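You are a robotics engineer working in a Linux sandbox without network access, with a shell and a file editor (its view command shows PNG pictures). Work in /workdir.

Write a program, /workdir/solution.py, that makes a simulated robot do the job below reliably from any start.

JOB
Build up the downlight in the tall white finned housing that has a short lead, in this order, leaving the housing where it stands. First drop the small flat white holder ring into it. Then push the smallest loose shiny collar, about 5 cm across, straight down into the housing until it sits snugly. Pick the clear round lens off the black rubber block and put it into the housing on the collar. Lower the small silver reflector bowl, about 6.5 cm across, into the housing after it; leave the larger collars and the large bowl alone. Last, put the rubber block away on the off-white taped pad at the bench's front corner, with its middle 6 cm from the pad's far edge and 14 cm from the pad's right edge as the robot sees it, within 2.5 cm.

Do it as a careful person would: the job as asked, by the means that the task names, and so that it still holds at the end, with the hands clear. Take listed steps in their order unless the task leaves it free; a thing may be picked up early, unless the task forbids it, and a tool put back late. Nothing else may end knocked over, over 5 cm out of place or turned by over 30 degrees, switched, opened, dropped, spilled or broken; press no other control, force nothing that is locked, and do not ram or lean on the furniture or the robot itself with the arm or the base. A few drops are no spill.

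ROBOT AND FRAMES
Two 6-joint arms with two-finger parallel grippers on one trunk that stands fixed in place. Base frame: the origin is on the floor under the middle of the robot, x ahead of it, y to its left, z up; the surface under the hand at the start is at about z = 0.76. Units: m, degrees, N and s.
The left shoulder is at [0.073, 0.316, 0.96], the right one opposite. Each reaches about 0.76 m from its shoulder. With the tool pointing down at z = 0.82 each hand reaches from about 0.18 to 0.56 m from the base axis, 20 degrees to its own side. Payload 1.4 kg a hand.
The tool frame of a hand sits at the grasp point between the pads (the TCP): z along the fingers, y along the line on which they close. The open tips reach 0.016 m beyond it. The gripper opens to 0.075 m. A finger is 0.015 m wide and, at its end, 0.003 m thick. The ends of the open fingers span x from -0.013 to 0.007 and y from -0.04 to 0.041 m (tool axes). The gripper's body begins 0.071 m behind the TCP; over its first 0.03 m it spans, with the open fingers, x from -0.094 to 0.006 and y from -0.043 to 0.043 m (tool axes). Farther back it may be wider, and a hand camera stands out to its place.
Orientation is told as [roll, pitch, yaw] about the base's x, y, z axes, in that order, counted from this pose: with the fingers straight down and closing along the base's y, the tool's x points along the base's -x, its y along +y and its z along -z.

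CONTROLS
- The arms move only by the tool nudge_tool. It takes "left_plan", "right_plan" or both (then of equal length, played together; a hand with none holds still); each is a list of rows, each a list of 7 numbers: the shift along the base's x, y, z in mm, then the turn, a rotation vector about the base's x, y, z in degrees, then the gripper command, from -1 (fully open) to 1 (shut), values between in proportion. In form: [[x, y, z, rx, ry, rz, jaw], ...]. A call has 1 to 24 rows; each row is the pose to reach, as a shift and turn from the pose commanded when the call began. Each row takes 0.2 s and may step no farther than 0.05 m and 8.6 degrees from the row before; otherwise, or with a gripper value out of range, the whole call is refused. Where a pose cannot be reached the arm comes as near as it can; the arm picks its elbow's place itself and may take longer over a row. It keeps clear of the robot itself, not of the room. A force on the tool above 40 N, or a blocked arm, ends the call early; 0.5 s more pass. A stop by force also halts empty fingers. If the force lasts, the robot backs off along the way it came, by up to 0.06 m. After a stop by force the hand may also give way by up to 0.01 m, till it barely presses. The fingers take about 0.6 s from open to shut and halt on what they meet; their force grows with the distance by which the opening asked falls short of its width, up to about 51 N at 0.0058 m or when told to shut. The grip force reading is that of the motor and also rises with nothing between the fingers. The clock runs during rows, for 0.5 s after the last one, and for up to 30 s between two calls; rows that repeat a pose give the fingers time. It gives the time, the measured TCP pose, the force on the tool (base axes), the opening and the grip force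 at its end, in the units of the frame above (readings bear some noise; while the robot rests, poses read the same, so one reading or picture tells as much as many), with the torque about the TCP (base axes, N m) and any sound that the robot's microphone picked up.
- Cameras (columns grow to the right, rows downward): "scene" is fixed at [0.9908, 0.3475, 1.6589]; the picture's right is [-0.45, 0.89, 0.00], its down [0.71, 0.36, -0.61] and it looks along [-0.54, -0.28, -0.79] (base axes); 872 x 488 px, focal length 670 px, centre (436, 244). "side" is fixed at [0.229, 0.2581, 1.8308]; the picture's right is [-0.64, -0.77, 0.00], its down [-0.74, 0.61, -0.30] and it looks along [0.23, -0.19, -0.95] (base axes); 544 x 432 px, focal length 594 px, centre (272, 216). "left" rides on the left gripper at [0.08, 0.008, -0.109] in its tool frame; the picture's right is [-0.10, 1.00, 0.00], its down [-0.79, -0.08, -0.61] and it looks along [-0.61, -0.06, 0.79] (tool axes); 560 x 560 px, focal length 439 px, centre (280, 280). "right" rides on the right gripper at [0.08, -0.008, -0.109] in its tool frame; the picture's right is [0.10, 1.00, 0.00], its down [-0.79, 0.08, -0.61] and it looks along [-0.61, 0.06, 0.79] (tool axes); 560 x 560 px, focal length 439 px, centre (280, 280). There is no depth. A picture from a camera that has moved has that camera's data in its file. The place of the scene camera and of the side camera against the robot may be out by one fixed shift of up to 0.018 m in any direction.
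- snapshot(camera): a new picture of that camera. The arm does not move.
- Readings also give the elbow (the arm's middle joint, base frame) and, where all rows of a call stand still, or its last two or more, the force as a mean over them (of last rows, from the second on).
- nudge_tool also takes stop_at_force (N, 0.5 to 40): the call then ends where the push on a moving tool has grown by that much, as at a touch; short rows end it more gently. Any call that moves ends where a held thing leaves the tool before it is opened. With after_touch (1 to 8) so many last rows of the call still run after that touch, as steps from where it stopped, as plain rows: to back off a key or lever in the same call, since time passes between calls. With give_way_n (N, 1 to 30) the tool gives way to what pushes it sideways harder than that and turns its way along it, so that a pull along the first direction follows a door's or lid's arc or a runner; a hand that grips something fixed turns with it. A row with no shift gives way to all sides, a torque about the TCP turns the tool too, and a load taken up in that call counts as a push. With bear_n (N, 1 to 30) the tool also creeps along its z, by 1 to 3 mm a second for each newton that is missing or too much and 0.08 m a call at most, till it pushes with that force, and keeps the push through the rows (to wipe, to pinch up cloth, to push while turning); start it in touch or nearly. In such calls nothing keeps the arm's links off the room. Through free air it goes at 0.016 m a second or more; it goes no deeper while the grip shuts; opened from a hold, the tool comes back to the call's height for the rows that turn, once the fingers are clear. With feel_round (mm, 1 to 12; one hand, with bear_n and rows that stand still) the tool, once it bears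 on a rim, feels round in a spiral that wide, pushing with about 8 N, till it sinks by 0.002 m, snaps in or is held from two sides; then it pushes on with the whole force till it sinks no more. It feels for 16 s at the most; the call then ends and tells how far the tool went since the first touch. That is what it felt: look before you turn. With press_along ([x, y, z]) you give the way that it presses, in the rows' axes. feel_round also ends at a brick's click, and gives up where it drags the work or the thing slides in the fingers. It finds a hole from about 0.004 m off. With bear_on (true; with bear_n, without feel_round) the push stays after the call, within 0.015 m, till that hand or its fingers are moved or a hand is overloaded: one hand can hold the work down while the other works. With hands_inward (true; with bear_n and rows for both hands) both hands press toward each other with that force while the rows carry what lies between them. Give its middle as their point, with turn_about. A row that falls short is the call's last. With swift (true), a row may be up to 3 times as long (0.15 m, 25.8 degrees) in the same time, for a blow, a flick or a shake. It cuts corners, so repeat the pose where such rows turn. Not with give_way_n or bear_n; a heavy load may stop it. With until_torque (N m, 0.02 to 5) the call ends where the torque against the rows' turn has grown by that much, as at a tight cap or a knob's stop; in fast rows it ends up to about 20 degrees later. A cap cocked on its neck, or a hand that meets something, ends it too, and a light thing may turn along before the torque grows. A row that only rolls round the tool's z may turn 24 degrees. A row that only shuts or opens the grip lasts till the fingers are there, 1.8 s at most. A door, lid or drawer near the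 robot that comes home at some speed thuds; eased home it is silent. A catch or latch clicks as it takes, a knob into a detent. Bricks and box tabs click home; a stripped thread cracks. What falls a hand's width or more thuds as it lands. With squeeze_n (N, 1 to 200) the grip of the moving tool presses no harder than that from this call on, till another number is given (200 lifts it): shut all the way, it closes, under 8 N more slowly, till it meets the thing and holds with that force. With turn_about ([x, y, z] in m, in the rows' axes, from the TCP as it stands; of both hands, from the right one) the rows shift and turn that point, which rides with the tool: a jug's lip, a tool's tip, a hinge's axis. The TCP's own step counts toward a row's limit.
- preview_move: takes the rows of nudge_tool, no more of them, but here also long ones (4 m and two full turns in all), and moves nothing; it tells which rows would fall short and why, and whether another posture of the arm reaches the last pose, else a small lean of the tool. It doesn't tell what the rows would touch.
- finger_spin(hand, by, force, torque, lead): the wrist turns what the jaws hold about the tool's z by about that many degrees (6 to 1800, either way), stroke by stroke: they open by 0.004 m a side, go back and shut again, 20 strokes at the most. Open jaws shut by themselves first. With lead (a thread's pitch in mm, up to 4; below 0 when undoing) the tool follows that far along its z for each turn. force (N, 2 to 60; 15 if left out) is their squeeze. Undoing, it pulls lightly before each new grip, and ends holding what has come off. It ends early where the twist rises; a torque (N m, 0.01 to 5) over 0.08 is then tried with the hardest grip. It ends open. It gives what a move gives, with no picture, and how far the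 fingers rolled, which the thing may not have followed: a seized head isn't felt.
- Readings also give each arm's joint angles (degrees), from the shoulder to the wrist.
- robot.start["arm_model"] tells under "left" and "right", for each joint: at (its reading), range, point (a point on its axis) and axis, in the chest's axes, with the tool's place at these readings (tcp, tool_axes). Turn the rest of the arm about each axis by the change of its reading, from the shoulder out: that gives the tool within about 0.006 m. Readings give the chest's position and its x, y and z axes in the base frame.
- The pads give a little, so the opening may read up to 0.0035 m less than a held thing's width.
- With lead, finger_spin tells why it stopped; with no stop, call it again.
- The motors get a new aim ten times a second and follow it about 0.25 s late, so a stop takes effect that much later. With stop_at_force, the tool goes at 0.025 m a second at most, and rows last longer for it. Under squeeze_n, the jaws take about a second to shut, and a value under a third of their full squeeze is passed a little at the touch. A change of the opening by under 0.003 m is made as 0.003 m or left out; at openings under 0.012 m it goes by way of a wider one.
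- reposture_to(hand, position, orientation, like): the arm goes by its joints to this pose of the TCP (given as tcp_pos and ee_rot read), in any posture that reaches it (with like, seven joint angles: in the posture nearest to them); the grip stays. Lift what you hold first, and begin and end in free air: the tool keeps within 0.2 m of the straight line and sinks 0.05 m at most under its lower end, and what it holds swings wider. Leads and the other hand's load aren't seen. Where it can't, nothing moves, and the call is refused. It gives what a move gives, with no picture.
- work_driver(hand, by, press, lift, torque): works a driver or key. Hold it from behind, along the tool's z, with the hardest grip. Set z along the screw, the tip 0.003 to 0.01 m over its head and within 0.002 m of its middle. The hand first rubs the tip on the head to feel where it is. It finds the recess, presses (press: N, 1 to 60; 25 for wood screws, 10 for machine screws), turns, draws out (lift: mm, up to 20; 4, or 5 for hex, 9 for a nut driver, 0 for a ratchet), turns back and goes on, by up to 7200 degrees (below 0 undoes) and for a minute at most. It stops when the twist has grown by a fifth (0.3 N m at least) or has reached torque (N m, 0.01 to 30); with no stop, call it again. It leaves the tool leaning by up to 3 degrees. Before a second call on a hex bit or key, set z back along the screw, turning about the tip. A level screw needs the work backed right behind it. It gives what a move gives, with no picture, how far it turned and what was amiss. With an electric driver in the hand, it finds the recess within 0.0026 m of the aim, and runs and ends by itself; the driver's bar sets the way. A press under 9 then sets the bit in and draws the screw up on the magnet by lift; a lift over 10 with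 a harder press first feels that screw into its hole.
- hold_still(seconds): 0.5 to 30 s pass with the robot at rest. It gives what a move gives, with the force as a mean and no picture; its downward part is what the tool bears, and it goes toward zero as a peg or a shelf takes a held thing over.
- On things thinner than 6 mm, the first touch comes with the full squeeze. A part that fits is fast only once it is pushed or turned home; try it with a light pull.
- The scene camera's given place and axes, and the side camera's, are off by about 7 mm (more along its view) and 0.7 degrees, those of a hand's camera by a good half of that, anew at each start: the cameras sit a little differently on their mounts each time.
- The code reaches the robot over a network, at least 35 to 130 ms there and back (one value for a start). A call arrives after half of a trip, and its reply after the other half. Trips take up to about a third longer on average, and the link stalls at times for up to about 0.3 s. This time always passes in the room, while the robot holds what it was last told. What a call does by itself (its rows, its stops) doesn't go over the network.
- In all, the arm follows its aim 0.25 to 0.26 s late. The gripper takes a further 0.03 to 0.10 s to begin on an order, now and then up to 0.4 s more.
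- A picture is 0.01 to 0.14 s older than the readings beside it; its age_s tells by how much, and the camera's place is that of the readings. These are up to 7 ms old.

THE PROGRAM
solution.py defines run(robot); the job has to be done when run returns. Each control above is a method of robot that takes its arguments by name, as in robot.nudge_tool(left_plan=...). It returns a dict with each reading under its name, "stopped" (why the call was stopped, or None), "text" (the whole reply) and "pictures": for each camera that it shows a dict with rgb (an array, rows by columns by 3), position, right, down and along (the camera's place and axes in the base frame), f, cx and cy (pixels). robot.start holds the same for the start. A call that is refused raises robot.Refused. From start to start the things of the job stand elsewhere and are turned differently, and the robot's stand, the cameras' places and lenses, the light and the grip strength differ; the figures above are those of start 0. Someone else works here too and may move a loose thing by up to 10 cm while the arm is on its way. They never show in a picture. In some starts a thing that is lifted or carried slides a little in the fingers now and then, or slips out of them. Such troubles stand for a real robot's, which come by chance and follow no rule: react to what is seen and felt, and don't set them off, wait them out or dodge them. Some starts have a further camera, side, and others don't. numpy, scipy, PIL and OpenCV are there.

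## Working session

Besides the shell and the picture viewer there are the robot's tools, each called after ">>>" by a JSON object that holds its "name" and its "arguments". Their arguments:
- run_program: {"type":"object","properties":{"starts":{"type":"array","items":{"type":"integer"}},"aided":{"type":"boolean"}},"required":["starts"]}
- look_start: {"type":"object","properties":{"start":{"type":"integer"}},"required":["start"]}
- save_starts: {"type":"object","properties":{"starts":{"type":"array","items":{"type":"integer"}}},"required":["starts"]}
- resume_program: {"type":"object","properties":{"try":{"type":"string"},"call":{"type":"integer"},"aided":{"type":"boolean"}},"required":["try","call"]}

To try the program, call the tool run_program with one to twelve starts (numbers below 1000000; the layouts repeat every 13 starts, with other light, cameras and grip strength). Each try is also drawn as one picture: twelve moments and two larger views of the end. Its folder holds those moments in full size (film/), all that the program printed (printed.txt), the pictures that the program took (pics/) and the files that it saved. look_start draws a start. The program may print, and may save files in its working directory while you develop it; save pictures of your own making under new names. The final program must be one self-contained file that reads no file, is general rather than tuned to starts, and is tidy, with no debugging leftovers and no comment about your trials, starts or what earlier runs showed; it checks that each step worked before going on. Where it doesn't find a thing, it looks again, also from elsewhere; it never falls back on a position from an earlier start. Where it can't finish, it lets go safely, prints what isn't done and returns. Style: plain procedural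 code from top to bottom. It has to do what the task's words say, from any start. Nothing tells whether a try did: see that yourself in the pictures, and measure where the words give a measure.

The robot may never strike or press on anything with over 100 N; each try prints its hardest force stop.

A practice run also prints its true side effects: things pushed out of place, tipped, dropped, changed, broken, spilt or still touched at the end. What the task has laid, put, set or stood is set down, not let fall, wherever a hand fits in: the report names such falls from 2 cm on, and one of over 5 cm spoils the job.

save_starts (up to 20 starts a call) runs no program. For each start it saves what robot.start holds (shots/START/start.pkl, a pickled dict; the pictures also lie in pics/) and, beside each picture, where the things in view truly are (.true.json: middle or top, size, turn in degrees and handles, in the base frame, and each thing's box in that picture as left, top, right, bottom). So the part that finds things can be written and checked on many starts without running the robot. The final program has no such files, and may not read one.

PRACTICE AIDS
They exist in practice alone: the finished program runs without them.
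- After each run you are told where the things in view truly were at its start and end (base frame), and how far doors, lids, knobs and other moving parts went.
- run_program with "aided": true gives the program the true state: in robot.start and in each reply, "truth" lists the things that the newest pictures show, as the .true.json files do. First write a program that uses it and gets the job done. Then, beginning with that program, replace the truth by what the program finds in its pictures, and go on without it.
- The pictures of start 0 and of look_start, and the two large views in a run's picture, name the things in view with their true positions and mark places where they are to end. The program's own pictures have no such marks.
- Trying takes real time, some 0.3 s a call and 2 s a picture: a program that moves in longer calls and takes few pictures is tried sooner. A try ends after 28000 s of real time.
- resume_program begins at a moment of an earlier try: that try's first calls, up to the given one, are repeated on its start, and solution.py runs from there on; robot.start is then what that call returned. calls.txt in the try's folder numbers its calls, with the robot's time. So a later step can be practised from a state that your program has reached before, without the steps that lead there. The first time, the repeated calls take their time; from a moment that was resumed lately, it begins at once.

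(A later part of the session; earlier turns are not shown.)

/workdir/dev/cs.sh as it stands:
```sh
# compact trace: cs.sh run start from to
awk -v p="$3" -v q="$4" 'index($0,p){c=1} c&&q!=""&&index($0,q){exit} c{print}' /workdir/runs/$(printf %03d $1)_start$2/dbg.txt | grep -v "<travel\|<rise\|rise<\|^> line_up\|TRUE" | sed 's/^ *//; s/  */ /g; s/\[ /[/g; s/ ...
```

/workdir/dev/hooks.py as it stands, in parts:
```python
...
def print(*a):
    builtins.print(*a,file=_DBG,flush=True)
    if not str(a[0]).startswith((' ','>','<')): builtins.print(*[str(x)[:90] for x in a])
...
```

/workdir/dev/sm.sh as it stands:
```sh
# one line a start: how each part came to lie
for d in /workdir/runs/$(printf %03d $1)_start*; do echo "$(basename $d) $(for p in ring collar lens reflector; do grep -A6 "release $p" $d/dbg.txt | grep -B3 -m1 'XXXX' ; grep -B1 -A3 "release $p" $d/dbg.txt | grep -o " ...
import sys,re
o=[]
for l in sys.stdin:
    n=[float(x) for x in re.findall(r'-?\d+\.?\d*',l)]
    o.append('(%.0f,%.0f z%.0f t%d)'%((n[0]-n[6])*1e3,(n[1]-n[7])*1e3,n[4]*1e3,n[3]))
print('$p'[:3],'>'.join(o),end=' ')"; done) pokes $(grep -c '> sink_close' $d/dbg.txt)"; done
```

>>> {"name": "run_program", "arguments": {"starts": [17,27,28,32,33,39], "aided": true}}

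```text
start 17: the program ran to its end; ended at 210 s after 251 calls; force stops 0; side effects: none; picture: runs/046_start17/film.png
truly, at the start (base frame, m): holder ring middle [0.552, 0.354, 0.762], turned -3.0 degrees; downlight housing middle [0.626, 0.158, 0.794], turned -125.0 degrees; reflector collar middle [0.41, 0.04, 0.774], turned -90.0 degrees; first housing mouth top [0.626, 0.158, 0.775], turned -117.0 degrees; lens middle [0.39, 0.14, 0.785], turned -90.0 degrees; reflector middle [0.43, 0.24, 0.776], turned -90.0 degrees; rubber block middle [0.39, 0.14, 0.772], turned -90.0 degrees; taped work pad top [0.384, -0.182, 0.762], turned -90.0 degrees; right torque collar middle [0.375, -0.305, 0.971], turned to 60.0 degrees (shut 0.0, open 200.0); electric screwdriver middle [0.376, -0.305, 1.085], turned -60.0 degrees; right driver bit middle [0.374, -0.305, 0.917], turned to -0.0 degrees (shut 0.0, open 360.0); right start lever middle [0.388, -0.326, 1.057], turned to -0.0 degrees (shut 0.0, open 4.0); tissue paper middle [0.314, -0.215, 0.762], its own corners [[0.274, -0.196, 0.762], [0.295, -0.255, 0.762], [0.353, -0.233, 0.762], [0.332, -0.175, 0.762]], 100% lying open; tissue paper middle [0.36, 0.356, 0.762], its own corners [[0.351, 0.353, 0.764], [0.356, 0.347, 0.76], [0.369, 0.358, 0.76], [0.363, 0.365, 0.76]], 100% lying open; large reflector collar middle [0.418, 0.702, 0.78], turned -22.0 degrees; small downlight housing middle [0.541, -0.169, 0.783], turned -90.0 degrees
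truly, at the end (base frame, m): holder ring middle [0.625, 0.159, 0.778], turned -24.0 degrees; downlight housing middle [0.625, 0.159, 0.794], turned -124.0 degrees; reflector collar middle [0.625, 0.16, 0.79], turned -60.0 degrees; first housing mouth top [0.625, 0.159, 0.775], turned -116.0 degrees; lens middle [0.624, 0.16, 0.805], turned -106.0 degrees; reflector middle [0.625, 0.159, 0.811], turned -94.0 degrees; rubber block middle [0.459, -0.194, 0.774], turned -144.0 degrees; taped work pad top [0.384, -0.182, 0.762], turned -90.0 degrees; electric screwdriver middle [0.376, -0.305, 1.085], turned -60.0 degrees; right start lever middle [0.388, -0.326, 1.057], turned to -0.0 degrees (shut 0.0, open 4.0); right torque collar middle [0.375, -0.305, 0.971], turned to 60.0 degrees (shut 0.0, open 200.0); right driver bit middle [0.374, -0.305, 0.917], turned to -0.0 degrees (shut 0.0, open 360.0); tissue paper middle [0.36, 0.356, 0.762], its own corners [[0.351, 0.353, 0.764], [0.356, 0.347, 0.76], [0.369, 0.358, 0.76], [0.363, 0.365, 0.76]], 100% lying open; tissue paper middle [0.314, -0.215, 0.762], its own corners [[0.274, -0.196, 0.762], [0.295, -0.255, 0.762], [0.353, -0.233, 0.762], [0.332, -0.175, 0.762]], 100% lying open
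truly, parts that move: right torque collar turns from 0 (shut) to 200 (open) degrees: 60 at the start, 60 to 60 on the way, 60 at the end; right driver bit turns from 0 (shut) to 360 (open) degrees: -0 at the start, -0 to -0 on the way, -0 at the end; right start lever turns from 0 (shut) to 4 (open) degrees: -0 at the start, -0 to -0 on the way, -0 at the end
done
calls 251 pics 84 real 286 s cpu 16

start 27: the program ran to its end; ended at 205 s after 233 calls; force stops 0; side effects: none; picture: runs/046_start27/film.png
truly, at the start (base frame, m): holder ring middle [0.569, 0.35, 0.762], turned 107.0 degrees; downlight housing middle [0.547, 0.088, 0.794], turned -76.0 degrees; reflector collar middle [0.36, 0.04, 0.774], turned -90.0 degrees; first housing mouth top [0.547, 0.088, 0.775], turned -68.0 degrees; lens middle [0.34, 0.14, 0.785], turned -90.0 degrees; reflector middle [0.38, 0.24, 0.776], turned -90.0 degrees; rubber block middle [0.34, 0.14, 0.772], turned -90.0 degrees; taped work pad top [0.334, -0.182, 0.762], turned -90.0 degrees; right torque collar middle [0.325, -0.305, 0.971], turned to 60.0 degrees (shut 0.0, open 200.0); electric screwdriver middle [0.326, -0.305, 1.085], turned -60.0 degrees; right driver bit middle [0.324, -0.305, 0.917], turned to -0.0 degrees (shut 0.0, open 360.0); tissue paper middle [0.264, -0.215, 0.762], its own corners [[0.224, -0.196, 0.762], [0.245, -0.255, 0.762], [0.303, -0.233, 0.762], [0.282, -0.175, 0.762]], 100% lying open; tissue paper middle [0.31, 0.356, 0.762], its own corners [[0.301, 0.353, 0.764], [0.306, 0.347, 0.76], [0.319, 0.358, 0.76], [0.313, 0.365, 0.76]], 100% lying open; small downlight housing middle [0.491, -0.169, 0.783], turned -90.0 degrees; large reflector collar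 middle [0.368, 0.702, 0.78], turned -22.0 degrees; lead connector middle [0.46, 0.086, 0.763], turned -106.0 degrees
truly, at the end (base frame, m): downlight housing middle [0.546, 0.088, 0.794], turned -76.0 degrees; reflector collar middle [0.543, 0.09, 0.79], turned -74.0 degrees; first housing mouth top [0.546, 0.088, 0.775], turned -68.0 degrees; lens middle [0.543, 0.09, 0.805], turned -113.0 degrees; reflector middle [0.547, 0.088, 0.811], turned -101.0 degrees; rubber block middle [0.402, -0.192, 0.774], turned -146.0 degrees; taped work pad top [0.334, -0.182, 0.762], turned -90.0 degrees; electric screwdriver middle [0.326, -0.305, 1.085], turned -60.0 degrees; right torque collar middle [0.325, -0.305, 0.971], turned to 60.0 degrees (shut 0.0, open 200.0); right driver bit middle [0.324, -0.305, 0.917], turned to -0.0 degrees (shut 0.0, open 360.0); tissue paper middle [0.264, -0.215, 0.762], its own corners [[0.224, -0.196, 0.762], [0.245, -0.255, 0.762], [0.303, -0.233, 0.762], [0.282, -0.175, 0.762]], 100% lying open; tissue paper middle [0.31, 0.356, 0.762], its own corners [[0.301, 0.353, 0.764], [0.306, 0.347, 0.76], [0.319, 0.358, 0.76], [0.313, 0.365, 0.76]], 100% lying open; small downlight housing middle [0.491, -0.169, 0.783], turned -90.0 degrees; tape roll middle [0.449, -0.369, 0.786], turned -90.0 degrees
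truly, parts that move: right torque collar turns from 0 (shut) to 200 (open) degrees: 60 at the start, 60 to 60 on the way, 60 at the end; right driver bit turns from 0 (shut) to 360 (open) degrees: -0 at the start, -0 to -0 on the way, -0 at the end
done
calls 233 pics 69 real 270 s cpu 14

start 28: the program ran to its end; ended at 253 s after 328 calls; force stops 0; side effects: none; picture: runs/046_start28/film.png
truly, at the start (base frame, m): holder ring middle [0.56, 0.179, 0.762], turned 91.0 degrees; downlight housing middle [0.489, 0.065, 0.794], turned -85.0 degrees; reflector collar middle [0.36, 0.04, 0.774], turned -90.0 degrees; first housing mouth top [0.489, 0.065, 0.775], turned -77.0 degrees; lens middle [0.34, 0.14, 0.785], turned -90.0 degrees; reflector middle [0.38, 0.24, 0.776], turned -90.0 degrees; rubber block middle [0.34, 0.14, 0.772], turned -90.0 degrees; taped work pad top [0.334, -0.182, 0.762], turned -90.0 degrees; right torque collar middle [0.325, -0.305, 0.971], turned to 60.0 degrees (shut 0.0, open 200.0); electric screwdriver middle [0.326, -0.305, 1.085], turned -60.0 degrees; right driver bit middle [0.324, -0.305, 0.917], turned to -0.0 degrees (shut 0.0, open 360.0); right start lever middle [0.338, -0.326, 1.057], turned to -0.0 degrees (shut 0.0, open 4.0); lead connector middle [0.403, 0.077, 0.763], turned -115.0 degrees; tissue paper middle [0.264, -0.215, 0.762], its own corners [[0.224, -0.196, 0.762], [0.245, -0.255, 0.762], [0.303, -0.233, 0.762], [0.282, -0.175, 0.762]], 100% lying open; tissue paper middle [0.31, 0.356, 0.762], its own corners [[0.301, 0.353, 0.764], [0.306, 0.347, 0.76], [0.319, 0.358, 0.76], [0.313, 0.365, 0.76]], 100% lying open; downlight lead middle [0.439, 0.063, 0.764]
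truly, at the end (base frame, m): holder ring middle [0.486, 0.066, 0.778], turned 94.0 degrees; downlight housing middle [0.488, 0.065, 0.794], turned -86.0 degrees; reflector collar middle [0.485, 0.067, 0.79], turned -76.0 degrees; first housing mouth top [0.488, 0.065, 0.775], turned -78.0 degrees; lens middle [0.488, 0.064, 0.805], turned -118.0 degrees; reflector middle [0.488, 0.065, 0.812], turned -105.0 degrees; rubber block middle [0.403, -0.197, 0.774], turned -145.0 degrees; taped work pad top [0.334, -0.182, 0.762], turned -90.0 degrees; electric screwdriver middle [0.326, -0.305, 1.085], turned -60.0 degrees; right start lever middle [0.338, -0.326, 1.057], turned to -0.0 degrees (shut 0.0, open 4.0); right torque collar middle [0.325, -0.305, 0.971], turned to 60.0 degrees (shut 0.0, open 200.0); right driver bit middle [0.324, -0.305, 0.917], turned to -0.0 degrees (shut 0.0, open 360.0); tissue paper middle [0.264, -0.215, 0.762], its own corners [[0.224, -0.196, 0.762], [0.245, -0.255, 0.762], [0.303, -0.233, 0.762], [0.282, -0.175, 0.762]], 100% lying open; tissue paper middle [0.31, 0.356, 0.762], its own corners [[0.301, 0.353, 0.764], [0.306, 0.347, 0.76], [0.319, 0.358, 0.76], [0.313, 0.365, 0.76]], 100% lying open; small downlight housing middle [0.491, -0.169, 0.783], turned -90.0 degrees; tape roll middle [0.449, -0.369, 0.786], turned -90.0 degrees
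truly, parts that move: right torque collar turns from 0 (shut) to 200 (open) degrees: 60 at the start, 60 to 60 on the way, 60 at the end; right driver bit turns from 0 (shut) to 360 (open) degrees: -0 at the start, -0 to -0 on the way, -0 at the end; right start lever turns from 0 (shut) to 4 (open) degrees: -0 at the start, -0 to -0 on the way, -0 at the end
done
calls 328 pics 99 real 349 s cpu 19

start 32: the program ran to its end; ended at 355 s after 471 calls; force stops 0; side effects: none; picture: runs/046_start32/film.png
truly, at the start (base frame, m): holder ring middle [0.515, 0.127, 0.762], turned 3.0 degrees; downlight housing middle [0.593, 0.011, 0.794], turned -10.0 degrees; reflector collar middle [0.41, -0.06, 0.774], turned -90.0 degrees; first housing mouth top [0.593, 0.011, 0.775], turned -2.0 degrees; lens middle [0.39, 0.04, 0.785], turned -90.0 degrees; reflector middle [0.43, 0.14, 0.776], turned -90.0 degrees; rubber block middle [0.39, 0.04, 0.772], turned -90.0 degrees; taped work pad top [0.384, -0.282, 0.762], turned -90.0 degrees; right torque collar middle [0.375, -0.405, 0.971], turned to 60.0 degrees (shut 0.0, open 200.0); electric screwdriver middle [0.376, -0.405, 1.085], turned -60.0 degrees; right driver bit middle [0.374, -0.405, 0.917], turned to -0.0 degrees (shut 0.0, open 360.0); right start lever middle [0.388, -0.426, 1.057], turned to -0.0 degrees (shut 0.0, open 4.0); right direction switch middle [0.354, -0.418, 1.143], slid to -0.0 (shut 0.0, open 0.01); tissue paper middle [0.313, -0.315, 0.762], its own corners [[0.274, -0.296, 0.762], [0.295, -0.355, 0.762], [0.353, -0.333, 0.762], [0.332, -0.275, 0.762]], 100% lying open; large reflector collar middle [0.418, 0.602, 0.78], turned -22.0 degrees; tissue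 paper middle [0.36, 0.256, 0.762], its own corners [[0.351, 0.253, 0.764], [0.356, 0.247, 0.76], [0.369, 0.258, 0.76], [0.363, 0.265, 0.76]], 100% lying open
truly, at the end (base frame, m): holder ring middle [0.588, 0.014, 0.778], turned -11.0 degrees; downlight housing middle [0.59, 0.013, 0.794], turned -12.0 degrees; reflector collar middle [0.588, 0.014, 0.79], turned -78.0 degrees; first housing mouth top [0.59, 0.013, 0.775], turned -4.0 degrees; lens middle [0.59, 0.013, 0.805], turned -122.0 degrees; reflector middle [0.59, 0.013, 0.812], turned -100.0 degrees; rubber block middle [0.456, -0.298, 0.774], turned -89.0 degrees; taped work pad top [0.384, -0.282, 0.762], turned -90.0 degrees; electric screwdriver middle [0.376, -0.405, 1.085], turned -60.0 degrees; right direction switch middle [0.354, -0.418, 1.143], slid to -0.0 (shut 0.0, open 0.01); right torque collar middle [0.375, -0.405, 0.971], turned to 60.0 degrees (shut 0.0, open 200.0); right start lever middle [0.388, -0.426, 1.057], turned to -0.0 degrees (shut 0.0, open 4.0); right driver bit middle [0.374, -0.405, 0.917], turned to -0.0 degrees (shut 0.0, open 360.0); tissue paper middle [0.36, 0.256, 0.762], its own corners [[0.351, 0.253, 0.764], [0.356, 0.247, 0.76], [0.369, 0.258, 0.76], [0.363, 0.265, 0.76]], 100% lying open; tissue paper middle [0.313, -0.315, 0.762], its own corners [[0.274, -0.296, 0.762], [0.295, -0.355, 0.762], [0.353, -0.333, 0.762], [0.332, -0.275, 0.762]], 100% lying open; large reflector collar middle [0.418, 0.602, 0.78], turned -22.0 degrees
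truly, parts that move: right torque collar turns from 0 (shut) to 200 (open) degrees: 60 at the start, 60 to 60 on the way, 60 at the end; right driver bit turns from 0 (shut) to 360 (open) degrees: -0 at the start, -0 to -0 on the way, -0 at the end; right start lever turns from 0 (shut) to 4 (open) degrees: -0 at the start, -0 to -0 on the way, -0 at the end; right direction switch slides from 0 (shut) to 10 (open) mm: -0 at the start, -0 to -0 on the way, -0 at the end; first housing left screw turns from 1800 (shut) to 0 (open) degrees: -0 at the start, -0 to -0 on the way, -0 at the end
reflector: the reflector would not line up with the housing
reflector: the reflector would not line up with the housing
done
calls 471 pics 148 real 478 s cpu 23

start 33: the program ran to its end; ended at 325 s after 437 calls; force stops 0; side effects: none; picture: runs/046_start33/film.png
truly, at the start (base frame, m): holder ring middle [0.6, 0.202, 0.762], turned -92.0 degrees; downlight housing middle [0.597, 0.033, 0.794], turned 115.0 degrees; reflector collar middle [0.41, -0.01, 0.774], turned -90.0 degrees; first housing mouth top [0.597, 0.033, 0.775], turned 123.0 degrees; lens middle [0.39, 0.09, 0.785], turned -90.0 degrees; reflector middle [0.43, 0.19, 0.776], turned -90.0 degrees; rubber block middle [0.39, 0.09, 0.772], turned -90.0 degrees; taped work pad top [0.384, -0.232, 0.762], turned -90.0 degrees; right torque collar middle [0.375, -0.355, 0.971], turned to 60.0 degrees (shut 0.0, open 200.0); electric screwdriver middle [0.376, -0.355, 1.085], turned -60.0 degrees; right driver bit middle [0.374, -0.355, 0.917], turned to -0.0 degrees (shut 0.0, open 360.0); tissue paper middle [0.314, -0.265, 0.762], its own corners [[0.274, -0.246, 0.762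], [0.295, -0.305, 0.762], [0.353, -0.283, 0.762], [0.332, -0.225, 0.762]], 100% lying open; right start lever middle [0.388, -0.376, 1.057], turned to -0.0 degrees (shut 0.0, open 4.0); tissue paper middle [0.36, 0.306, 0.762], its own corners [[0.351, 0.303, 0.764], [0.356, 0.297, 0.76], [0.369, 0.308, 0.76], [0.363, 0.315, 0.76]], 100% lying open; large reflector collar middle [0.418, 0.652, 0.78], turned -22.0 degrees; small downlight housing middle [0.541, -0.219, 0.783], turned -90.0 degrees
truly, at the end (base frame, m): holder ring middle [0.594, 0.035, 0.778], turned -89.0 degrees; downlight housing middle [0.594, 0.035, 0.794], turned 115.0 degrees; reflector collar middle [0.596, 0.034, 0.79], turned -70.0 degrees; first housing mouth top [0.594, 0.035, 0.775], turned 123.0 degrees; lens middle [0.595, 0.034, 0.805], turned -114.0 degrees; reflector middle [0.594, 0.035, 0.812], turned -98.0 degrees; rubber block middle [0.447, -0.245, 0.774], turned -84.0 degrees; taped work pad top [0.384, -0.232, 0.762], turned -90.0 degrees; electric screwdriver middle [0.376, -0.355, 1.085], turned -60.0 degrees; right start lever middle [0.388, -0.376, 1.057], turned to -0.0 degrees (shut 0.0, open 4.0); right torque collar middle [0.375, -0.355, 0.971], turned to 60.0 degrees (shut 0.0, open 200.0); right driver bit middle [0.374, -0.355, 0.917], turned to -0.0 degrees (shut 0.0, open 360.0); tissue paper middle [0.314, -0.265, 0.762], its own corners [[0.274, -0.246, 0.762], [0.295, -0.305, 0.762], [0.353, -0.283, 0.762], [0.332, -0.225, 0.762]], 100% lying open; tissue paper middle [0.36, 0.306, 0.762], its own corners [[0.351, 0.303, 0.764], [0.356, 0.297, 0.76], [0.369, 0.308, 0.76], [0.363, 0.315, 0.76]], 100% lying open
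truly, parts that move: right torque collar turns from 0 (shut) to 200 (open) degrees: 60 at the start, 60 to 60 on the way, 60 at the end; right driver bit turns from 0 (shut) to 360 (open) degrees: -0 at the start, -0 to -0 on the way, -0 at the end; right start lever turns from 0 (shut) to 4 (open) degrees: -0 at the start, -0 to -0 on the way, -0 at the end; first housing right screw turns from 1800 (shut) to 0 (open) degrees: -0 at the start, -0 to -0 on the way, -0 at the end
ring: stopped (left hand): the held thing left the tool; the commanded pose is now the mea
reflector: the reflector would not line up with the housing
done
calls 437 pics 143 real 438 s cpu 24

start 39: the program ran to its end; ended at 247 s after 270 calls; force stops 1, the hardest at 40 N; side effects: none; picture: runs/046_start39/film.png
truly, at the start (base frame, m): holder ring middle [0.568, 0.358, 0.762], turned 149.0 degrees; downlight housing middle [0.655, 0.204, 0.794], turned -23.0 degrees; reflector collar middle [0.46, 0.14, 0.774], turned -90.0 degrees; first housing mouth top [0.655, 0.204, 0.775], turned -15.0 degrees; lens middle [0.44, 0.24, 0.785], turned -90.0 degrees; reflector middle [0.48, 0.34, 0.776], turned -90.0 degrees; rubber block middle [0.44, 0.24, 0.772], turned -90.0 degrees; taped work pad top [0.434, -0.082, 0.762], turned -90.0 degrees; right driver bit middle [0.425, -0.205, 0.917], turned to -0.0 degrees (shut 0.0, open 360.0); right torque collar middle [0.425, -0.205, 0.971], turned to 60.0 degrees (shut 0.0, open 200.0); tape roll middle [0.549, -0.268, 0.786], turned -90.0 degrees; right start lever middle [0.438, -0.226, 1.057], turned to -0.0 degrees (shut 0.0, open 4.0); tissue paper middle [0.364, -0.115, 0.762], its own corners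 [[0.324, -0.096, 0.762], [0.345, -0.155, 0.762], [0.403, -0.133, 0.762], [0.382, -0.075, 0.762]], 100% lying open; LED test bulb middle [0.467, -0.401, 0.69], turned 0.0 degrees; electric screwdriver middle [0.426, -0.205, 1.085], turned -60.0 degrees; rail light plug middle [0.604, -0.411, 0.701], turned 180.0 degrees
truly, at the end (base frame, m): holder ring middle [0.652, 0.205, 0.778], turned 134.0 degrees; downlight housing middle [0.652, 0.204, 0.794], turned -21.0 degrees; reflector collar middle [0.652, 0.204, 0.79], turned -76.0 degrees; first housing mouth top [0.652, 0.204, 0.775], turned -13.0 degrees; lens middle [0.653, 0.203, 0.805], turned -98.0 degrees; reflector middle [0.653, 0.204, 0.811], turned -99.0 degrees; rubber block middle [0.506, -0.091, 0.774], turned -131.0 degrees; taped work pad top [0.434, -0.082, 0.762], turned -90.0 degrees; right driver bit middle [0.425, -0.205, 0.917], turned to -0.0 degrees (shut 0.0, open 360.0); right torque collar middle [0.425, -0.205, 0.971], turned to 60.0 degrees (shut 0.0, open 200.0); tape roll middle [0.549, -0.268, 0.786], turned -90.0 degrees; right start lever middle [0.438, -0.226, 1.057], turned to -0.0 degrees (shut 0.0, open 4.0); tissue paper middle [0.364, -0.115, 0.762], its own corners [[0.324, -0.096, 0.762], [0.345, -0.155, 0.762], [0.403, -0.133, 0.762], [0.382, -0.075, 0.762]], 100% lying open; LED test bulb middle [0.467, -0.401, 0.69], turned 0.0 degrees; electric screwdriver middle [0.426, -0.205, 1.085], turned -60.0 degrees; rail light plug middle [0.604, -0.411, 0.701], turned 180.0 degrees
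truly, parts that move: right driver bit turns from 0 (shut) to 360 (open) degrees: -0 at the start, -0 to -0 on the way, -0 at the end; right torque collar turns from 0 (shut) to 200 (open) degrees: 60 at the start, 60 to 60 on the way, 60 at the end; right start lever turns from 0 (shut) to 4 (open) degrees: -0 at the start, -0 to -0 on the way, -0 at the end; first housing left screw turns from 1800 (shut) to 0 (open) degrees: -0 at the start, -0 to -0 on the way, -0 at the end
reflector: the reflector sits badly in the fingers
reflector: the fingers missed the reflector
done
calls 270 pics 82 real 305 s cpu 17
```

```bash
cd /workdir; sh dev/sm.sh 46; W=130 sh dev/cs.sh 46 39 "> build_in ['reflector" "> put_block" | grep -v "^> \(locate\)" | head -80
```

```text
046_start17 rin (1,0 z806 t2)>(0,0 z776 t0) col (0,0 z808 t2)>(0,1 z776 t0) len (0,1 z808 t2)>(-1,1 z804 t0) ref (0,0 z793 t3)>(0,0 z793 t3)  pokes 1
046_start27 rin (0,0 z802 t2)>(0,0 z776 t0) col (0,0 z807 t1)>(-2,1 z776 t0) len (-2,1 z805 t1)>(-2,1 z804 t0) ref (1,0 z793 t3)>(1,0 z793 t3)  pokes 2
046_start28 rin (0,0 z804 t0)>(-2,1 z776 t0) col (-3,2 z809 t1)>(-3,2 z776 t0) len (1,-1 z805 t1)>(1,-1 z804 t0) ref (0,0 z793 t3)>(0,0 z793 t3)  pokes 9
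046_start32 rin (-2,1 z805 t1)>(-2,1 z776 t0) col (-1,0 z810 t2)>(0,1 z776 t0) len (1,1 z811 t1)>(2,-1 z804 t1) ref (0,0 z795 t1)>(0,0 z795 t1)  pokes 10
046_start33 rin (-1,0 z802 t3)>(0,0 z776 t0) col (1,-1 z810 t1)>(1,-1 z776 t0) len (1,-2 z805 t1)>(1,-1 z804 t0) ref (0,0 z795 t1)>(0,0 z795 t1)  pokes 8
046_start39 rin (-1,0 z803 t2)>(0,1 z776 t0) col (1,1 z812 t2)>(0,-1 z776 t0) len (1,-1 z808 t0)>(0,-1 z804 t0) ref (1,0 z792 t4)>(1,0 z792 t4)  pokes 1
> build_in ['reflector'] t=112.0 call=130
. 133 travel<look_at tip [563.5 279. 924.7] 46.5/0 len-H [0 -1] bot 804 t0
[47] confirm reflector [474. 343.8 787.1] d [-0. -0.7 2.1] tilt [0.8 0.8] q 0.76
> take ['reflector', 31] t=115.4 call=135
. 136 gap>52.0 tip [448.5 334.3 934.8] 51.5/0 len-H [0 -1] bot 804 t0
[48] confirm reflector [477.1 342.5 788.6] d [0.8 0.9 1.4] tilt [1. 2.1] q 0.83
. 140 gap>20.0 tip [476. 343.2 820.8] 20.1/0 len-H [0 -1] bot 804 t0
. 141 move<take tip [476.3 342.8 797.4] 20.1/0 len-H [0 -1] bot 804 t0
. 142 trim<settle tip [480.2 339.9 799.8] 20.1/0 len-H [0 -1] bot 804 t0
. 143 trim<settle tip [480.9 342.8 800.4] 20.1/0 len-H [0 -1] bot 804 t0
. 144 trim<settle tip [481.5 340.8 801. ] 20.1/0 len-H [0 -1] bot 804 t0
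[49] confirm reflector [479.1 339.4 789.1] d [0.1 -2.2 0.3] tilt [0. -0.2] q 0.78
. 146 move<take tip [479.5 339.8 781.1] 20.1/0 len-H [0 -1] bot 804 t0
STOPPED nudge_tool stopped in row 1 (left hand): the force on the tool passed its limit at 40 N (the readings are from after the s
. 147 gap>41.0 tip [487. 342.3 788.9] 35.0/0 len-H [0 -1] bot 804 t0
. 148 move<take tip [485.3 343.2 806.7] 35.0/0 ref-H [-167 141] bot 760 t0
[50] see_load reflector [476.2 344. 800.4] d [-1.1 3.7 -6.9] tilt [-1.9 2.6] q 0.20
< raised take RuntimeError('the reflector sits badly in the fingers')
reflector: the reflector sits badly in the fingers
> let_go [] t=129.3 call=149
. 151 move<let_go tip [489.1 342.7 797.3] 35.0/0 ref-H [-167 141] bot 760 t0
. 152 trim<settle tip [485.9 342.4 788.6] 35.0/0 ref-H [-167 141] bot 760 t0
release reflector top [477.9 339.5 788.9] off [-8. -2.8 0.3]
. 153 gap>20.0 tip [485.4 341.8 787.7] 20.1/0 ref-H [-167 140] bot 760 t0
. 155 gap>75.0 tip [489.1 342.6 880.6] 74.9/0 ref-H [-167 140] bot 760 t0
> look_inside ['reflector'] t=137.8 call=155
. 156 travel<look_at tip [584.2 280.5 898.9] 74.9/0 ref-H [-167 140] bot 760 t0
[51] look_inside housing [655.8 198.4 834. ] d [2.8 -2.6 7. ] tilt [-1. -0.5] q 0.95
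[52] look_inside reflector [656.8 199.2 826. ] d [0.9 0.9 -1.1] tilt [0.8 -0.6] q 0.40
< tip [677.4 217.6 912.1] gap 74.89999999999999 None
. 161 travel<look_at tip [566.2 279.4 923.2] 74.9/0 ref-H [-167 140] bot 760 t0
[53] confirm reflector [485.8 344.6 787.8] d [-0.2 0.1 2.8] tilt [-0.5 -0.6] q 0.81
> take ['reflector', 33] t=143.7 call=163
. 164 gap>52.0 tip [452.8 337.1 934.6] 52.1/0 ref-H [-167 140] bot 760 t0
[54] confirm reflector [485.6 345.5 788.5] d [1.6 -0.5 1. ] tilt [-0.1 0.3] q 0.78
. 168 gap>20.0 tip [484.1 345.8 821.9] 20.1/0 ref-H [-167 140] bot 760 t0
. 169 move<take tip [484.3 345.2 797.5] 20.1/0 ref-H [-167 140] bot 760 t0
. 170 trim<settle tip [484.6 345.3 798. ] 20.1/0 ref-H [-167 140] bot 760 t0
[55] confirm reflector [485.9 344.7 789.6] d [0.1 -0.8 1. ] tilt [0.2 -0.5] q 0.76
. 172 move<take tip [485.8 344.5 780.6] 20.1/0 ref-H [-167 140] bot 760 t0
. 173 gap>41.0 tip [495.8 349.2 788.5] 40.9/0 ref-H [-162 145] bot 760 t0
. 174 gap>20.0 tip [491.3 346.7 785.7] 19.8/0 ref-H [-162 145] bot 760 t0
< raised take RuntimeError('the fingers missed the reflector')
reflector: the fingers missed the reflector
> let_go [] t=155.9 call=174
. 177 gap>75.0 tip [492.6 345.9 880.7] 74.6/0 ref-H [-162 145] bot 760 t0
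> look_inside ['reflector'] t=160.8 call=177
. 178 travel<look_at tip [584. 281.7 897.8] 74.6/0 ref-H [-162 145] bot 760 t0
[56] look_inside housing [655.6 198.4 834.6] d [2.6 -2.6 7.6] tilt [-1.3 -0.5] q 0.93
[57] look_inside reflector [656.4 199. 826.6] d [0.7 0.8 -1. ] tilt [1. -1.3] q 0.39
< tip [677.7 216.6 912.9] gap 74.6 None
. 183 travel<look_at tip [563.5 280.9 920.5] 74.6/0 ref-H [-162 145] bot 760 t0
[58] confirm reflector [490. 349.9 790.2] d [-2. 0.9 5.2] tilt [-0.3 0.5] q 0.80
> take ['reflector', 33] t=166.9 call=185
. 186 gap>52.0 tip [452.2 342.1 931.7] 51.5/0 ref-H [-162 145] bot 760 t0
[59] confirm reflector [490.1 350.4 788.5] d [-1.3 -0.3 -2. ] tilt [0. 0.3] q 0.76
. 190 gap>20.0 tip [491. 350.3 825.3] 19.5/0 ref-H [-162 145] bot 760 t0
. 191 move<take tip [489.9 350.2 799.2] 19.5/0 ref-H [-162 145] bot 760 t0
[60] confirm reflector [490.2 349.4 788.8] d [-0.2 -0.9 0.2] tilt [-0.1 0.1] q 0.78
. 193 move<take tip [490. 348.5 779.6] 19.5/0 ref-H [-162 145] bot 760 t0
. 194 gap>41.0 tip [490.4 348.8 779.6] 30.0/0 ref-H [-162 145] bot 760 t0
. 195 move<take tip [487.6 348.9 796.7] 30.0/0 ref-H [-165 145] bot 776 t1
[61] see_load reflector [487.7 348.6 805.7] d [0.1 -0.9 -0.2] tilt [0. 0.7] q 0.76
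> put_in ['reflector'] t=181.9 call=196
. 198 travel<line_up tip [542.8 298.9 876.6] 30.0/0 ref-H [-110 95] bot 856 t1
. 199 travel<line_up tip [597.5 249.3 875.8] 30.0/0 ref-H [-55 47] bot 855 t1
[62] see_load reflector [652.6 200.7 856.7] d [0. 0. 0.] tilt [0.5 0.6] q 0.67
[63] rim [652.6 200.6 831.7] d [-0.4 -0.4 4.7] tilt [-1. -1.7] q 0.78
. 203 trim<line_up tip [650.5 201. 852.3] 30.0/0 ref-H [-2 1] bot 828 t2
[64] see_load reflector [649.3 201.5 860.7] d [-1.5 1. -0.5] tilt [1.5 2.6] q 0.68
[65] rim [651.5 201.2 832.3] d [-0.1 0.1 0.7] tilt [0.1 0. ] q 0.76
. 205 trim<line_up tip [655.1 200.3 859.8] 30.0/0 ref-H [2 0] bot 837 t1
[66] see_load reflector [655. 200.4 869.6] d [1.3 -0.4 1.4] tilt [1. 1.2] q 0.65
[67] rim [653.1 200.8 832.6] d [1.6 -0.4 0.4] tilt [0.2 0.9] q 0.76
. 207 trim<line_up tip [654.1 199.8 851.7] 30.0/0 ref-H [1 -1] bot 830 t1
[68] see_load reflector [653.9 200. 861.5] d [0. 0. 0.] tilt [0.8 0.8] q 0.46
[69] rim [652. 201.2 831.3] d [-1.7 0.6 -1.4] tilt [-0.2 -0.9] q 0.64
. 209 trim<line_up tip [652.8 201.3 849.7] 30.0/0 ref-H [0 0] bot 827 t2
[70] see_load reflector [652.2 201.5 859.2] d [-0.6 0.1 -0.4] tilt [1.7 2.2] q 0.64
[71] rim [651.5 201.5 831.3] d [0.1 0.1 0. ] tilt [0. -0.] q 0.78
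```

```bash
cd /workdir; W=120 sh dev/cs.sh 46 32 "> put_in ['reflector" "> let_go" | sed 's/ tilt \[[^]]*\] q/ q/; s/ 3[0-9.]*\/0//; s/ref-H//; s/see_load reflector/load/' | head -110
```

```text
> put_in ['reflector'] t=124.0 call=148
. 150 travel<line_up tip [481. 94.1 875.9]  [-109 89] bot 851 t1
. 151 travel<line_up tip [536.2 52.4 876.3]  [-53 48] bot 851 t1
[51] load [591.8 11.5 868.1] d [0. 0. 0.] q 0.73
[52] rim [589.6 5.1 837.2] d [-1.9 -5.4 10.2] q 0.69
. 155 trim<line_up tip [590.4 6.8 858.6]  [0 1] bot 832 t0
[53] load [589.5 6.7 867.3] d [0. 0. 0.] q 0.67
[54] rim [588.7 6.3 837. ] d [-0.2 0.3 0.1] q 0.67
> sink_close [] t=129.9 call=156
. 157 trim<sink_close tip [590.8 6. 853.7]  [1 0] bot 828 t0
. 158 trim<sink_close tip [591.3 6.8 853. ]  [1 1] bot 827 t0
. 159 trim<sink_close tip [591. 6.3 852.8]  [1 1] bot 827 t0
[55] load [589.1 6.1 879.7] d [0. 0. 0.] q 0.78
[56] rim [588.9 4.4 837.4] d [0.3 -1.9 0.4] q 0.80
. 164 move<line_up tip [591.6 3.4 862. ]  [2 0] bot 835 t1
[57] load [590.5 3.3 870.7] d [0. 0. 0.] q 0.65
[58] rim [589.2 3.4 836.2] d [-0.5 -0.4 -1.3] q 0.78
. 166 trim<line_up tip [589.8 2.1 857. ]  [0 -2] bot 830 t1
[59] load [588.7 2. 865.7] d [0. 0. 0.] q 0.66
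[60] rim [589.3 3.3 836. ] d [0. -0.1 -0.2] q 0.74
. 168 trim<line_up tip [588.9 3.5 854.4]  [-1 0] bot 827 t1
[61] load [587.8 3.3 863.2] d [0. 0. 0.] q 0.77
[62] rim [589.6 3.7 836.2] d [0.3 0.3 0.2] q 0.80
. 170 trim<line_up tip [591.5 2.2 854.5] H [593 11 794] t1  [1 -2] bot 827 t1
[63] load [590.3 2. 863.2] d [0. 0. 0.] q 0.79
[64] rim [588.9 3.8 837.1] d [-0.6 0. 0.9] q 0.76
. 172 trim<line_up tip [587.6 4.7 856.5]  [-2 1] bot 828 t1
[65] load [586.7 4.5 865.3] d [0. 0. 0.] q 0.54
[66] rim [587.9 4.8 837.1] d [-0.5 0.9 0. ] q 0.69
. 174 trim<line_up tip [591.3 3.3 861.8]  [1 -1] bot 833 t1
[67] load [589.3 4. 869.8] d [-1. 0.9 -0.7] q 0.55
[68] rim [588.5 4.6 836.8] d [0.7 -0.5 -0.2] q 0.80
. 176 trim<line_up tip [592. 3.2 857.3]  [2 -1] bot 830 t2
[69] load [589.9 3.9 865.3] d [0. 0. 0.] q 0.41
[70] rim [589.5 3.7 836. ] d [0.1 -0.4 -0.9] q 0.79
> sink_close [] t=141.3 call=177
. 178 trim<sink_close tip [591. 3.6 852.5] H [593 11 794] t1  [1 -1] bot 826 t2
. 179 trim<sink_close tip [593.7 2.9 853.1] H [594 10 795] t2  [2 -1] bot 826 t2
. 180 trim<sink_close tip [593.4 2. 852.6] H [594 10 796] t3  [2 -1] bot 826 t2
[71] load [588.2 2.6 877. ] d [0. 0. 0.] q 0.44
[72] rim [589.7 3.4 837.7] d [0.2 -0.3 1.7] q 0.82
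. 185 move<line_up tip [594.2 2.9 858.2]  [4 -3] bot 831 t1
[73] load [592.1 3.7 866.2] d [0. 0. 0.] q 0.43
[74] rim [590.3 5.5 835.6] d [0.6 2.1 -2.1] q 0.81
. 187 trim<line_up tip [593.7 3.2 853.9]  [3 -2] bot 827 t1
[75] load [591.6 4. 862. ] d [0. 0. 0.] q 0.46
[76] rim [589.7 5.6 836.4] d [-0.7 0.2 0.8] q 0.66
. 189 trim<line_up tip [590.4 5.4 860. ]  [0 0] bot 832 t1
[77] load [588.6 6. 868.1] d [0. 0. 0.] q 0.41
[78] rim [590.2 5.2 837. ] d [1.1 -0.6 0.6] q 0.72
. 191 trim<line_up tip [594.3 3.9 864.1]  [4 -2] bot 835 t2
[79] load [592.2 4.7 872.1] d [0. 0. 0.] q 0.44
[80] rim [590.6 5.4 837.4] d [-0.1 0.4 0.4] q 0.86
. 193 trim<line_up tip [595.1 4. 856.1]  [5 -3] bot 829 t2
[81] load [594.2 3.6 864.6] d [1.2 -1.1 0.5] q 0.67
[82] rim [590.4 5.2 835.8] d [-0.3 -0.2 -1.5] q 0.79
. 195 trim<line_up tip [591.2 2.5 854.3]  [1 -3] bot 827 t1
[83] load [590. 3. 862.9] d [-0.5 0.9 0. ] q 0.71
[84] rim [590. 4.8 835.8] d [-0.4 -0.3 -0. ] q 0.77
. 197 trim<line_up tip [591.1 5. 853.8]  [1 -1] bot 827 t1
[85] load [589.9 5.5 862.4] d [0. 0. 0.] q 0.83
[86] rim [589.2 5.9 836.1] d [-0.8 1. 0.3] q 0.79
. 199 trim<line_up tip [589.3 3.9 854.4]  [0 -1] bot 826 t1
[87] load [588.3 4.3 863. ] d [0. 0. 0.] q 0.79
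[88] rim [588.2 5.5 836.9] d [-0.3 -0.7 0.8] q 0.69
. 201 trim<line_up tip [591.5 6. 857.8]  [2 0] bot 829 t2
[89] load [590.3 6.3 866.4] d [0. 0. 0.] q 0.75
[90] rim [588.5 5.7 837.4] d [0.4 0.1 0.5] q 0.70
. 203 trim<line_up tip [591.5 3.1 859.7]  [2 -3] bot 831 t2
[91] load [590.3 3.5 868.3] d [0. 0. 0.] q 0.66
[92] rim [588.7 5.5 837.5] d [0.1 -0.2 0.1] q 0.68
. 205 trim<line_up tip [590.7 4.4 862.6]  [1 -2] bot 834 t1
[93] load [589.6 4.8 871.2] d [0. 0. 0.] q 0.71
[94] rim [589.7 6. 837.3] d [1.1 0.3 -0.2] q 0.80
. 207 trim<line_up tip [593. 3.5 857. ]  [3 -2] bot 830 t2
< raised line_up RuntimeError('the reflector would not line up with the housing')
< raised put_in RuntimeError('the reflector would not line up with the housing')
reflector: the reflector would not line up with the housing
```

```bash
cd /workdir; cat > dev/t20.py <<'E'
import glob,re,os,sys,numpy as np
np.set_printoptions(precision=1,suppress=True,sign='+')
num=lambda s:np.array([float(x) for x in re.findall(r'-?\d+\.?\d*',s)])
for d in sorted(glob.glob('runs/0*_start*')):
    f=d+'/dbg.txt'
    if not os.path.exists(f) or int(d[5:8]) not in eval(sys.argv[1]): continue
    L=open(f).read().split('\n'); print(d)
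    for i,l in enumerate(L):
        if l.startswith('> sink_close'):
            rl=[x for x in L[:i] if 'confirm housing' in x][-1]; rim=num(rl.split('housing')[1].split('d')[0])
            ll=[x for x in L[:i] if 'see_load' in x][-1]; top=num(ll.split('reflector')[1].split('d')[0]); t=num(ll.split('tilt')[1].split('q')[0])
            w=top-22.3*np.array([np.radians(t[1]),-np.radians(t[0]),1])
            b=np.arctan2(rim[1]-300,rim[0]-60); R=np.array([[np.cos(b),np.sin(b)],[-np.sin(b),np.cos(b)]])
            pv=[x for x in L[:i] if ' . ' in x][-1]; tip0=num(pv.split('tip')[1])[:3]
            st=[]
            for x in L[i+1:i+4]:
                if 'sink_close' not in x or 'ref-H' not in x: break
                tr=num(x.split('ref-H')[1]); st.append('%s z%d'%(R@(num(x.split('tip')[1])[:3]-tip0)[:2],tr[2]))
            ok=any('touch_down' in x for x in L[i:i+8])
            tr=num(pv.split('ref-H')[1]) if 'ref-H' in pv else np.zeros(4)
            print('  ','OK' if ok else '--','meas',R@(w-rim)[:2],'lean',R@[t[1],-t[0]],'true',R@tr[:2],'z%d t%d'%(tr[2],tr[3]),'|',' '.join(st))
E
python3 dev/t20.py "(43,46)"
```

```text
runs/043_start16
   -- meas [-0.5 +0.8] lean [+1.2 +0.6] true [-0.4 +0.9] z827 t1 | [+0.3 +0.3] z827 [+0.3 +0.1] z827 [+0.3 +0.3] z827
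   -- meas [+1.  -0.2] lean [-0.5 +1.5] true [+2.2 +0. ] z828 t2 | [+0.8 +0.3] z826 [+0.9 +0.2] z826 [+0.9 +0.2] z826
   -- meas [+1.2 +0.7] lean [-0.1 +0.9] true [+0.4 +1.3] z828 t1 | [-0.2 +0.4] z827 [-0.1 +0.3] z827 [+2.7 +0.2] z827
   OK meas [-2.1 +0. ] lean [-0.1 +1.2] true [-2.2 -0. ] z827 t2 | [+3.  -0.5] z825 [+2.5 +0.2] z825 [+1.3 +0.6] z820
runs/043_start17
runs/043_start20
   -- meas [+0.6 -0.6] lean [+0.1 -0.8] true [-0.4 -1.3] z831 t1 | [+3.2 -0.6] z827 [+2.1 -0.3] z826 [+2.4 -0.5] z826
   -- meas [-0.  -0.3] lean [-0.  +1.1] true [-1.3 +0.4] z829 t1 | [+1.9 +0.7] z826 [+2.1 +0.3] z826 [+3.6 +0.7] z825
   -- meas [+1.4 +0.6] lean [-0.1 +1.1] true [+0. +0.] z830 t2 | [+0.1 +1.8] z825 [+1.3 +0.2] z825 [+2.3 -0.1] z825
   OK meas [-1.5 +0.5] lean [-0.3 +1.2] true [-0.5 +0.9] z831 t1 | [-0.1 +0. ] z821 [+0.2 +0.1] z809 [+0.3 -0.2] z800
runs/043_start24
   -- meas [+0.8 +0.4] lean [+1.2 +1.4] true [-0.3 +0.9] z828 t2 | [+0.6 -0.2] z827 [+0.7 -0.1] z827 [+0.8 -0.1] z827
   OK meas [+0.4 +0.2] lean [-0.2 +2.1] true [+0. +0.] z828 t2 | [-0.3 +1.7] z821 [+0.  -0.1] z809 [+1.1 +0.7] z797
runs/043_start27
runs/043_start28
runs/046_start17
   OK meas [-0.3 -0.3] lean [+0.9 -0.3] true [-1.  -0.2] z827 t2 | [-0.  +0.9] z821 [+0.2 -1.4] z811 [+0.1 +0.7] z796
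runs/046_start27
   OK meas [-0.9 -0.3] lean [+2.4 +2.7] true [-1.8 -0.8] z831 t3 | [+2.2 -0.9] z826 [+1.5 +0.6] z824 [+1.6 -0.1] z824
   OK meas [+0.1 +0.2] lean [+2.5 -0.7] true [-1.3 +0.5] z829 t2 | [+2.3 +0.1] z825 [+1.8 -0.3] z822 [+1.6 -0.1] z810
runs/046_start28
   -- meas [-0.1 +0.3] lean [+1.5 -0.6] true [+0. +0.] z828 t1 | [+0.5 -0.2] z827 [+0.5 -0.2] z827 [+0.4 -0.3] z827
   -- meas [-0.1 -0.4] lean [+1.7 +1.2] true [-0.9 -0.5] z828 t1 | [+1.7 +0.1] z826 [+1.6 -0. ] z826 [+1.2 +0.2] z826
   -- meas [+1.6 -0.1] lean [-1.1 +1.7] true [+1.4 -0.4] z828 t2 | [+1.2 -0.3] z825 [+1.  +0.7] z825 [+1.1 -0.1] z825
   -- meas [-1.3 -0.5] lean [+1.7 +1.7] true [-1.7 -1. ] z827 t2 | [+1.5 -0.1] z825 [+1.6 +0.4] z825 [+1.6 -0.1] z825
   -- meas [-0.9 -0.6] lean [+0.2 +1.8] true [-0.9 -0.5] z828 t1 | [+1.1 -0.3] z826 [+0.8 +0.1] z825 [+0.7 +0.3] z825
   -- meas [+3.3 +0.1] lean [-0.2 +1.7] true [+4.5 +0.2] z827 t2 | [+1.2 -0.6] z827 [+1.4 -0. ] z827 [+1.5 +0. ] z827
   -- meas [-2.8 -0.3] lean [+0.2 +1.9] true [-3.1 -0.6] z827 t2 | [+0.2 -0.2] z827 [+0.3 -0.2] z827 [+0.9 -0. ] z827
   -- meas [+1.5 -0. ] lean [-0.2 +2. ] true [+2.2 +0.1] z829 t2 | [+1.2 +0.5] z826 [+1.8 +0.3] z826 [+1.6 +0.7] z826
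   OK meas [-1.  +0.3] lean [+1.2 +1.8] true [-1.4 +0.4] z831 t2 | [+0.4 +0.9] z827 [+0.8 -0.9] z824 [+1.8 -0.3] z822
runs/046_start32
   -- meas [+0.1 +0.7] lean [+1.  +0.1] true [-0.5 +0.9] z832 t0 | [+0.7 -0.5] z828 [+0.8 +0.4] z827 [+0.8 -0.1] z827
   -- meas [+0.3 +0.7] lean [-0.2 -0.9] true [+2.2 +0.1] z830 t2 | [-1.1 -0.1] z826 [+1.6 +0.6] z826 [+1.8 -0.4] z826
   -- meas [+0.1 -0.7] lean [-0.2 +0.9] true [+1.4 -0.4] z830 t1 | [+1.5 +0.4] z827 [+3.3 +0.5] z827 [+3.4 -0.1] z827
   -- meas [-0.2 -0.7] lean [+1.4 +1.4] true [-1.4 +0.4] z830 t1 | [+1.6 -0.2] z825 [+1.6 +0.3] z825 [+0.5 +0.4] z825
   -- meas [+0.3 +0.9] lean [+1.7 -0.1] true [-0.5 +0.9] z831 t0 | [+1.5 +1.9] z827 [+1.6 -0.7] z827 [+4.3 +1.9] z826
   -- meas [+2.2 -0.4] lean [+0.1 +0.4] true [+1.8 +1. ] z827 t1 | [+1.6 -0.4] z827 [+1.1 +0.9] z827 [+1.4 +0.3] z827
   -- meas [-0.9 -0.1] lean [-1.6 +0.7] true [-0.9 -0.5] z832 t1 | [+2.4 -0.2] z826 [+2.6 -0.4] z826 [+2.3 +1. ] z826
   -- meas [-0.5 +0.7] lean [-1.4 +0.4] true [-0.5 +0.9] z830 t1 | [+0.4 +0.5] z827 [+0.8 -0.1] z827 [+3.1 +0.4] z826
   -- meas [+2.6 +0.7] lean [-1.5 -0. ] true [+2.2 +0.1] z827 t1 | [-0.1 -1.2] z827 [+0.5 -0.6] z827 [+2.6 -0.3] z826
   OK meas [-3.2 -0.5] lean [+0. +0.] true [-4.5 -0.2] z830 t1 | [+1.7 +0.2] z828 [+3.1 +0.6] z827 [+0.3 -0.1] z820
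runs/046_start33
   -- meas [+0.1 +0.3] lean [+1.  -0.5] true [+1.3 -0.4] z827 t1 | [+2.2 -0.3] z827 [+3.6 +0.4] z827 [+1.4 -0.6] z827
   -- meas [+0.7 +0.1] lean [-0.9 +0.8] true [-0.9 -0.4] z828 t2 | [+1.3 -0.4] z824 [+2.6 -0.4] z824 [+2.5 -0.5] z824
   -- meas [+1.1 -0.3] lean [+2.1 +0.8] true [+2.2 +0. ] z827 t1 | [+0.9 +0. ] z827 [+0.8 -0. ] z827 [+0.8 -0. ] z827
   -- meas [-1.5 -0.9] lean [+0.1 +0.7] true [-2.7 -1.3] z829 t1 | [+1.7 -0.1] z827 [+2.5 -0.3] z826 [+2.4 +0.2] z826
   -- meas [+0.2 +0.5] lean [+1.1 -0.8] true [-1.3 +0.4] z827 t1 | [+1.1 -0.6] z826 [+1.  -0.3] z826 [+1.  -0.3] z826
   -- meas [+0.1 -0.9] lean [+1.8 +0.6] true [-0.9 -0.4] z831 t1 | [+1.7 -0. ] z827 [+0.9 -1.7] z827 [+0.5 +1.9] z824
   -- meas [+2.1 -0.1] lean [-1. +0.] true [+2.2 +0. ] z829 t2 | [+2.1 +0.2] z826 [+2.1 -0.2] z826 [+1.9 -0.2] z826
   OK meas [-2.2 +0.7] lean [-0.  -0.1] true [-3.6 +0.4] z828 t2 | [+1.7 -0. ] z827 [+2.1 -0.2] z824 [+2.  -0.1] z823
runs/046_start39
   OK meas [-0.3 +0.6] lean [+2.4 -1.3] true [+0. +0.] z827 t2 | [+0.1 +0.6] z825 [+0.  -0.9] z823 [+0.3 +0. ] z820
```

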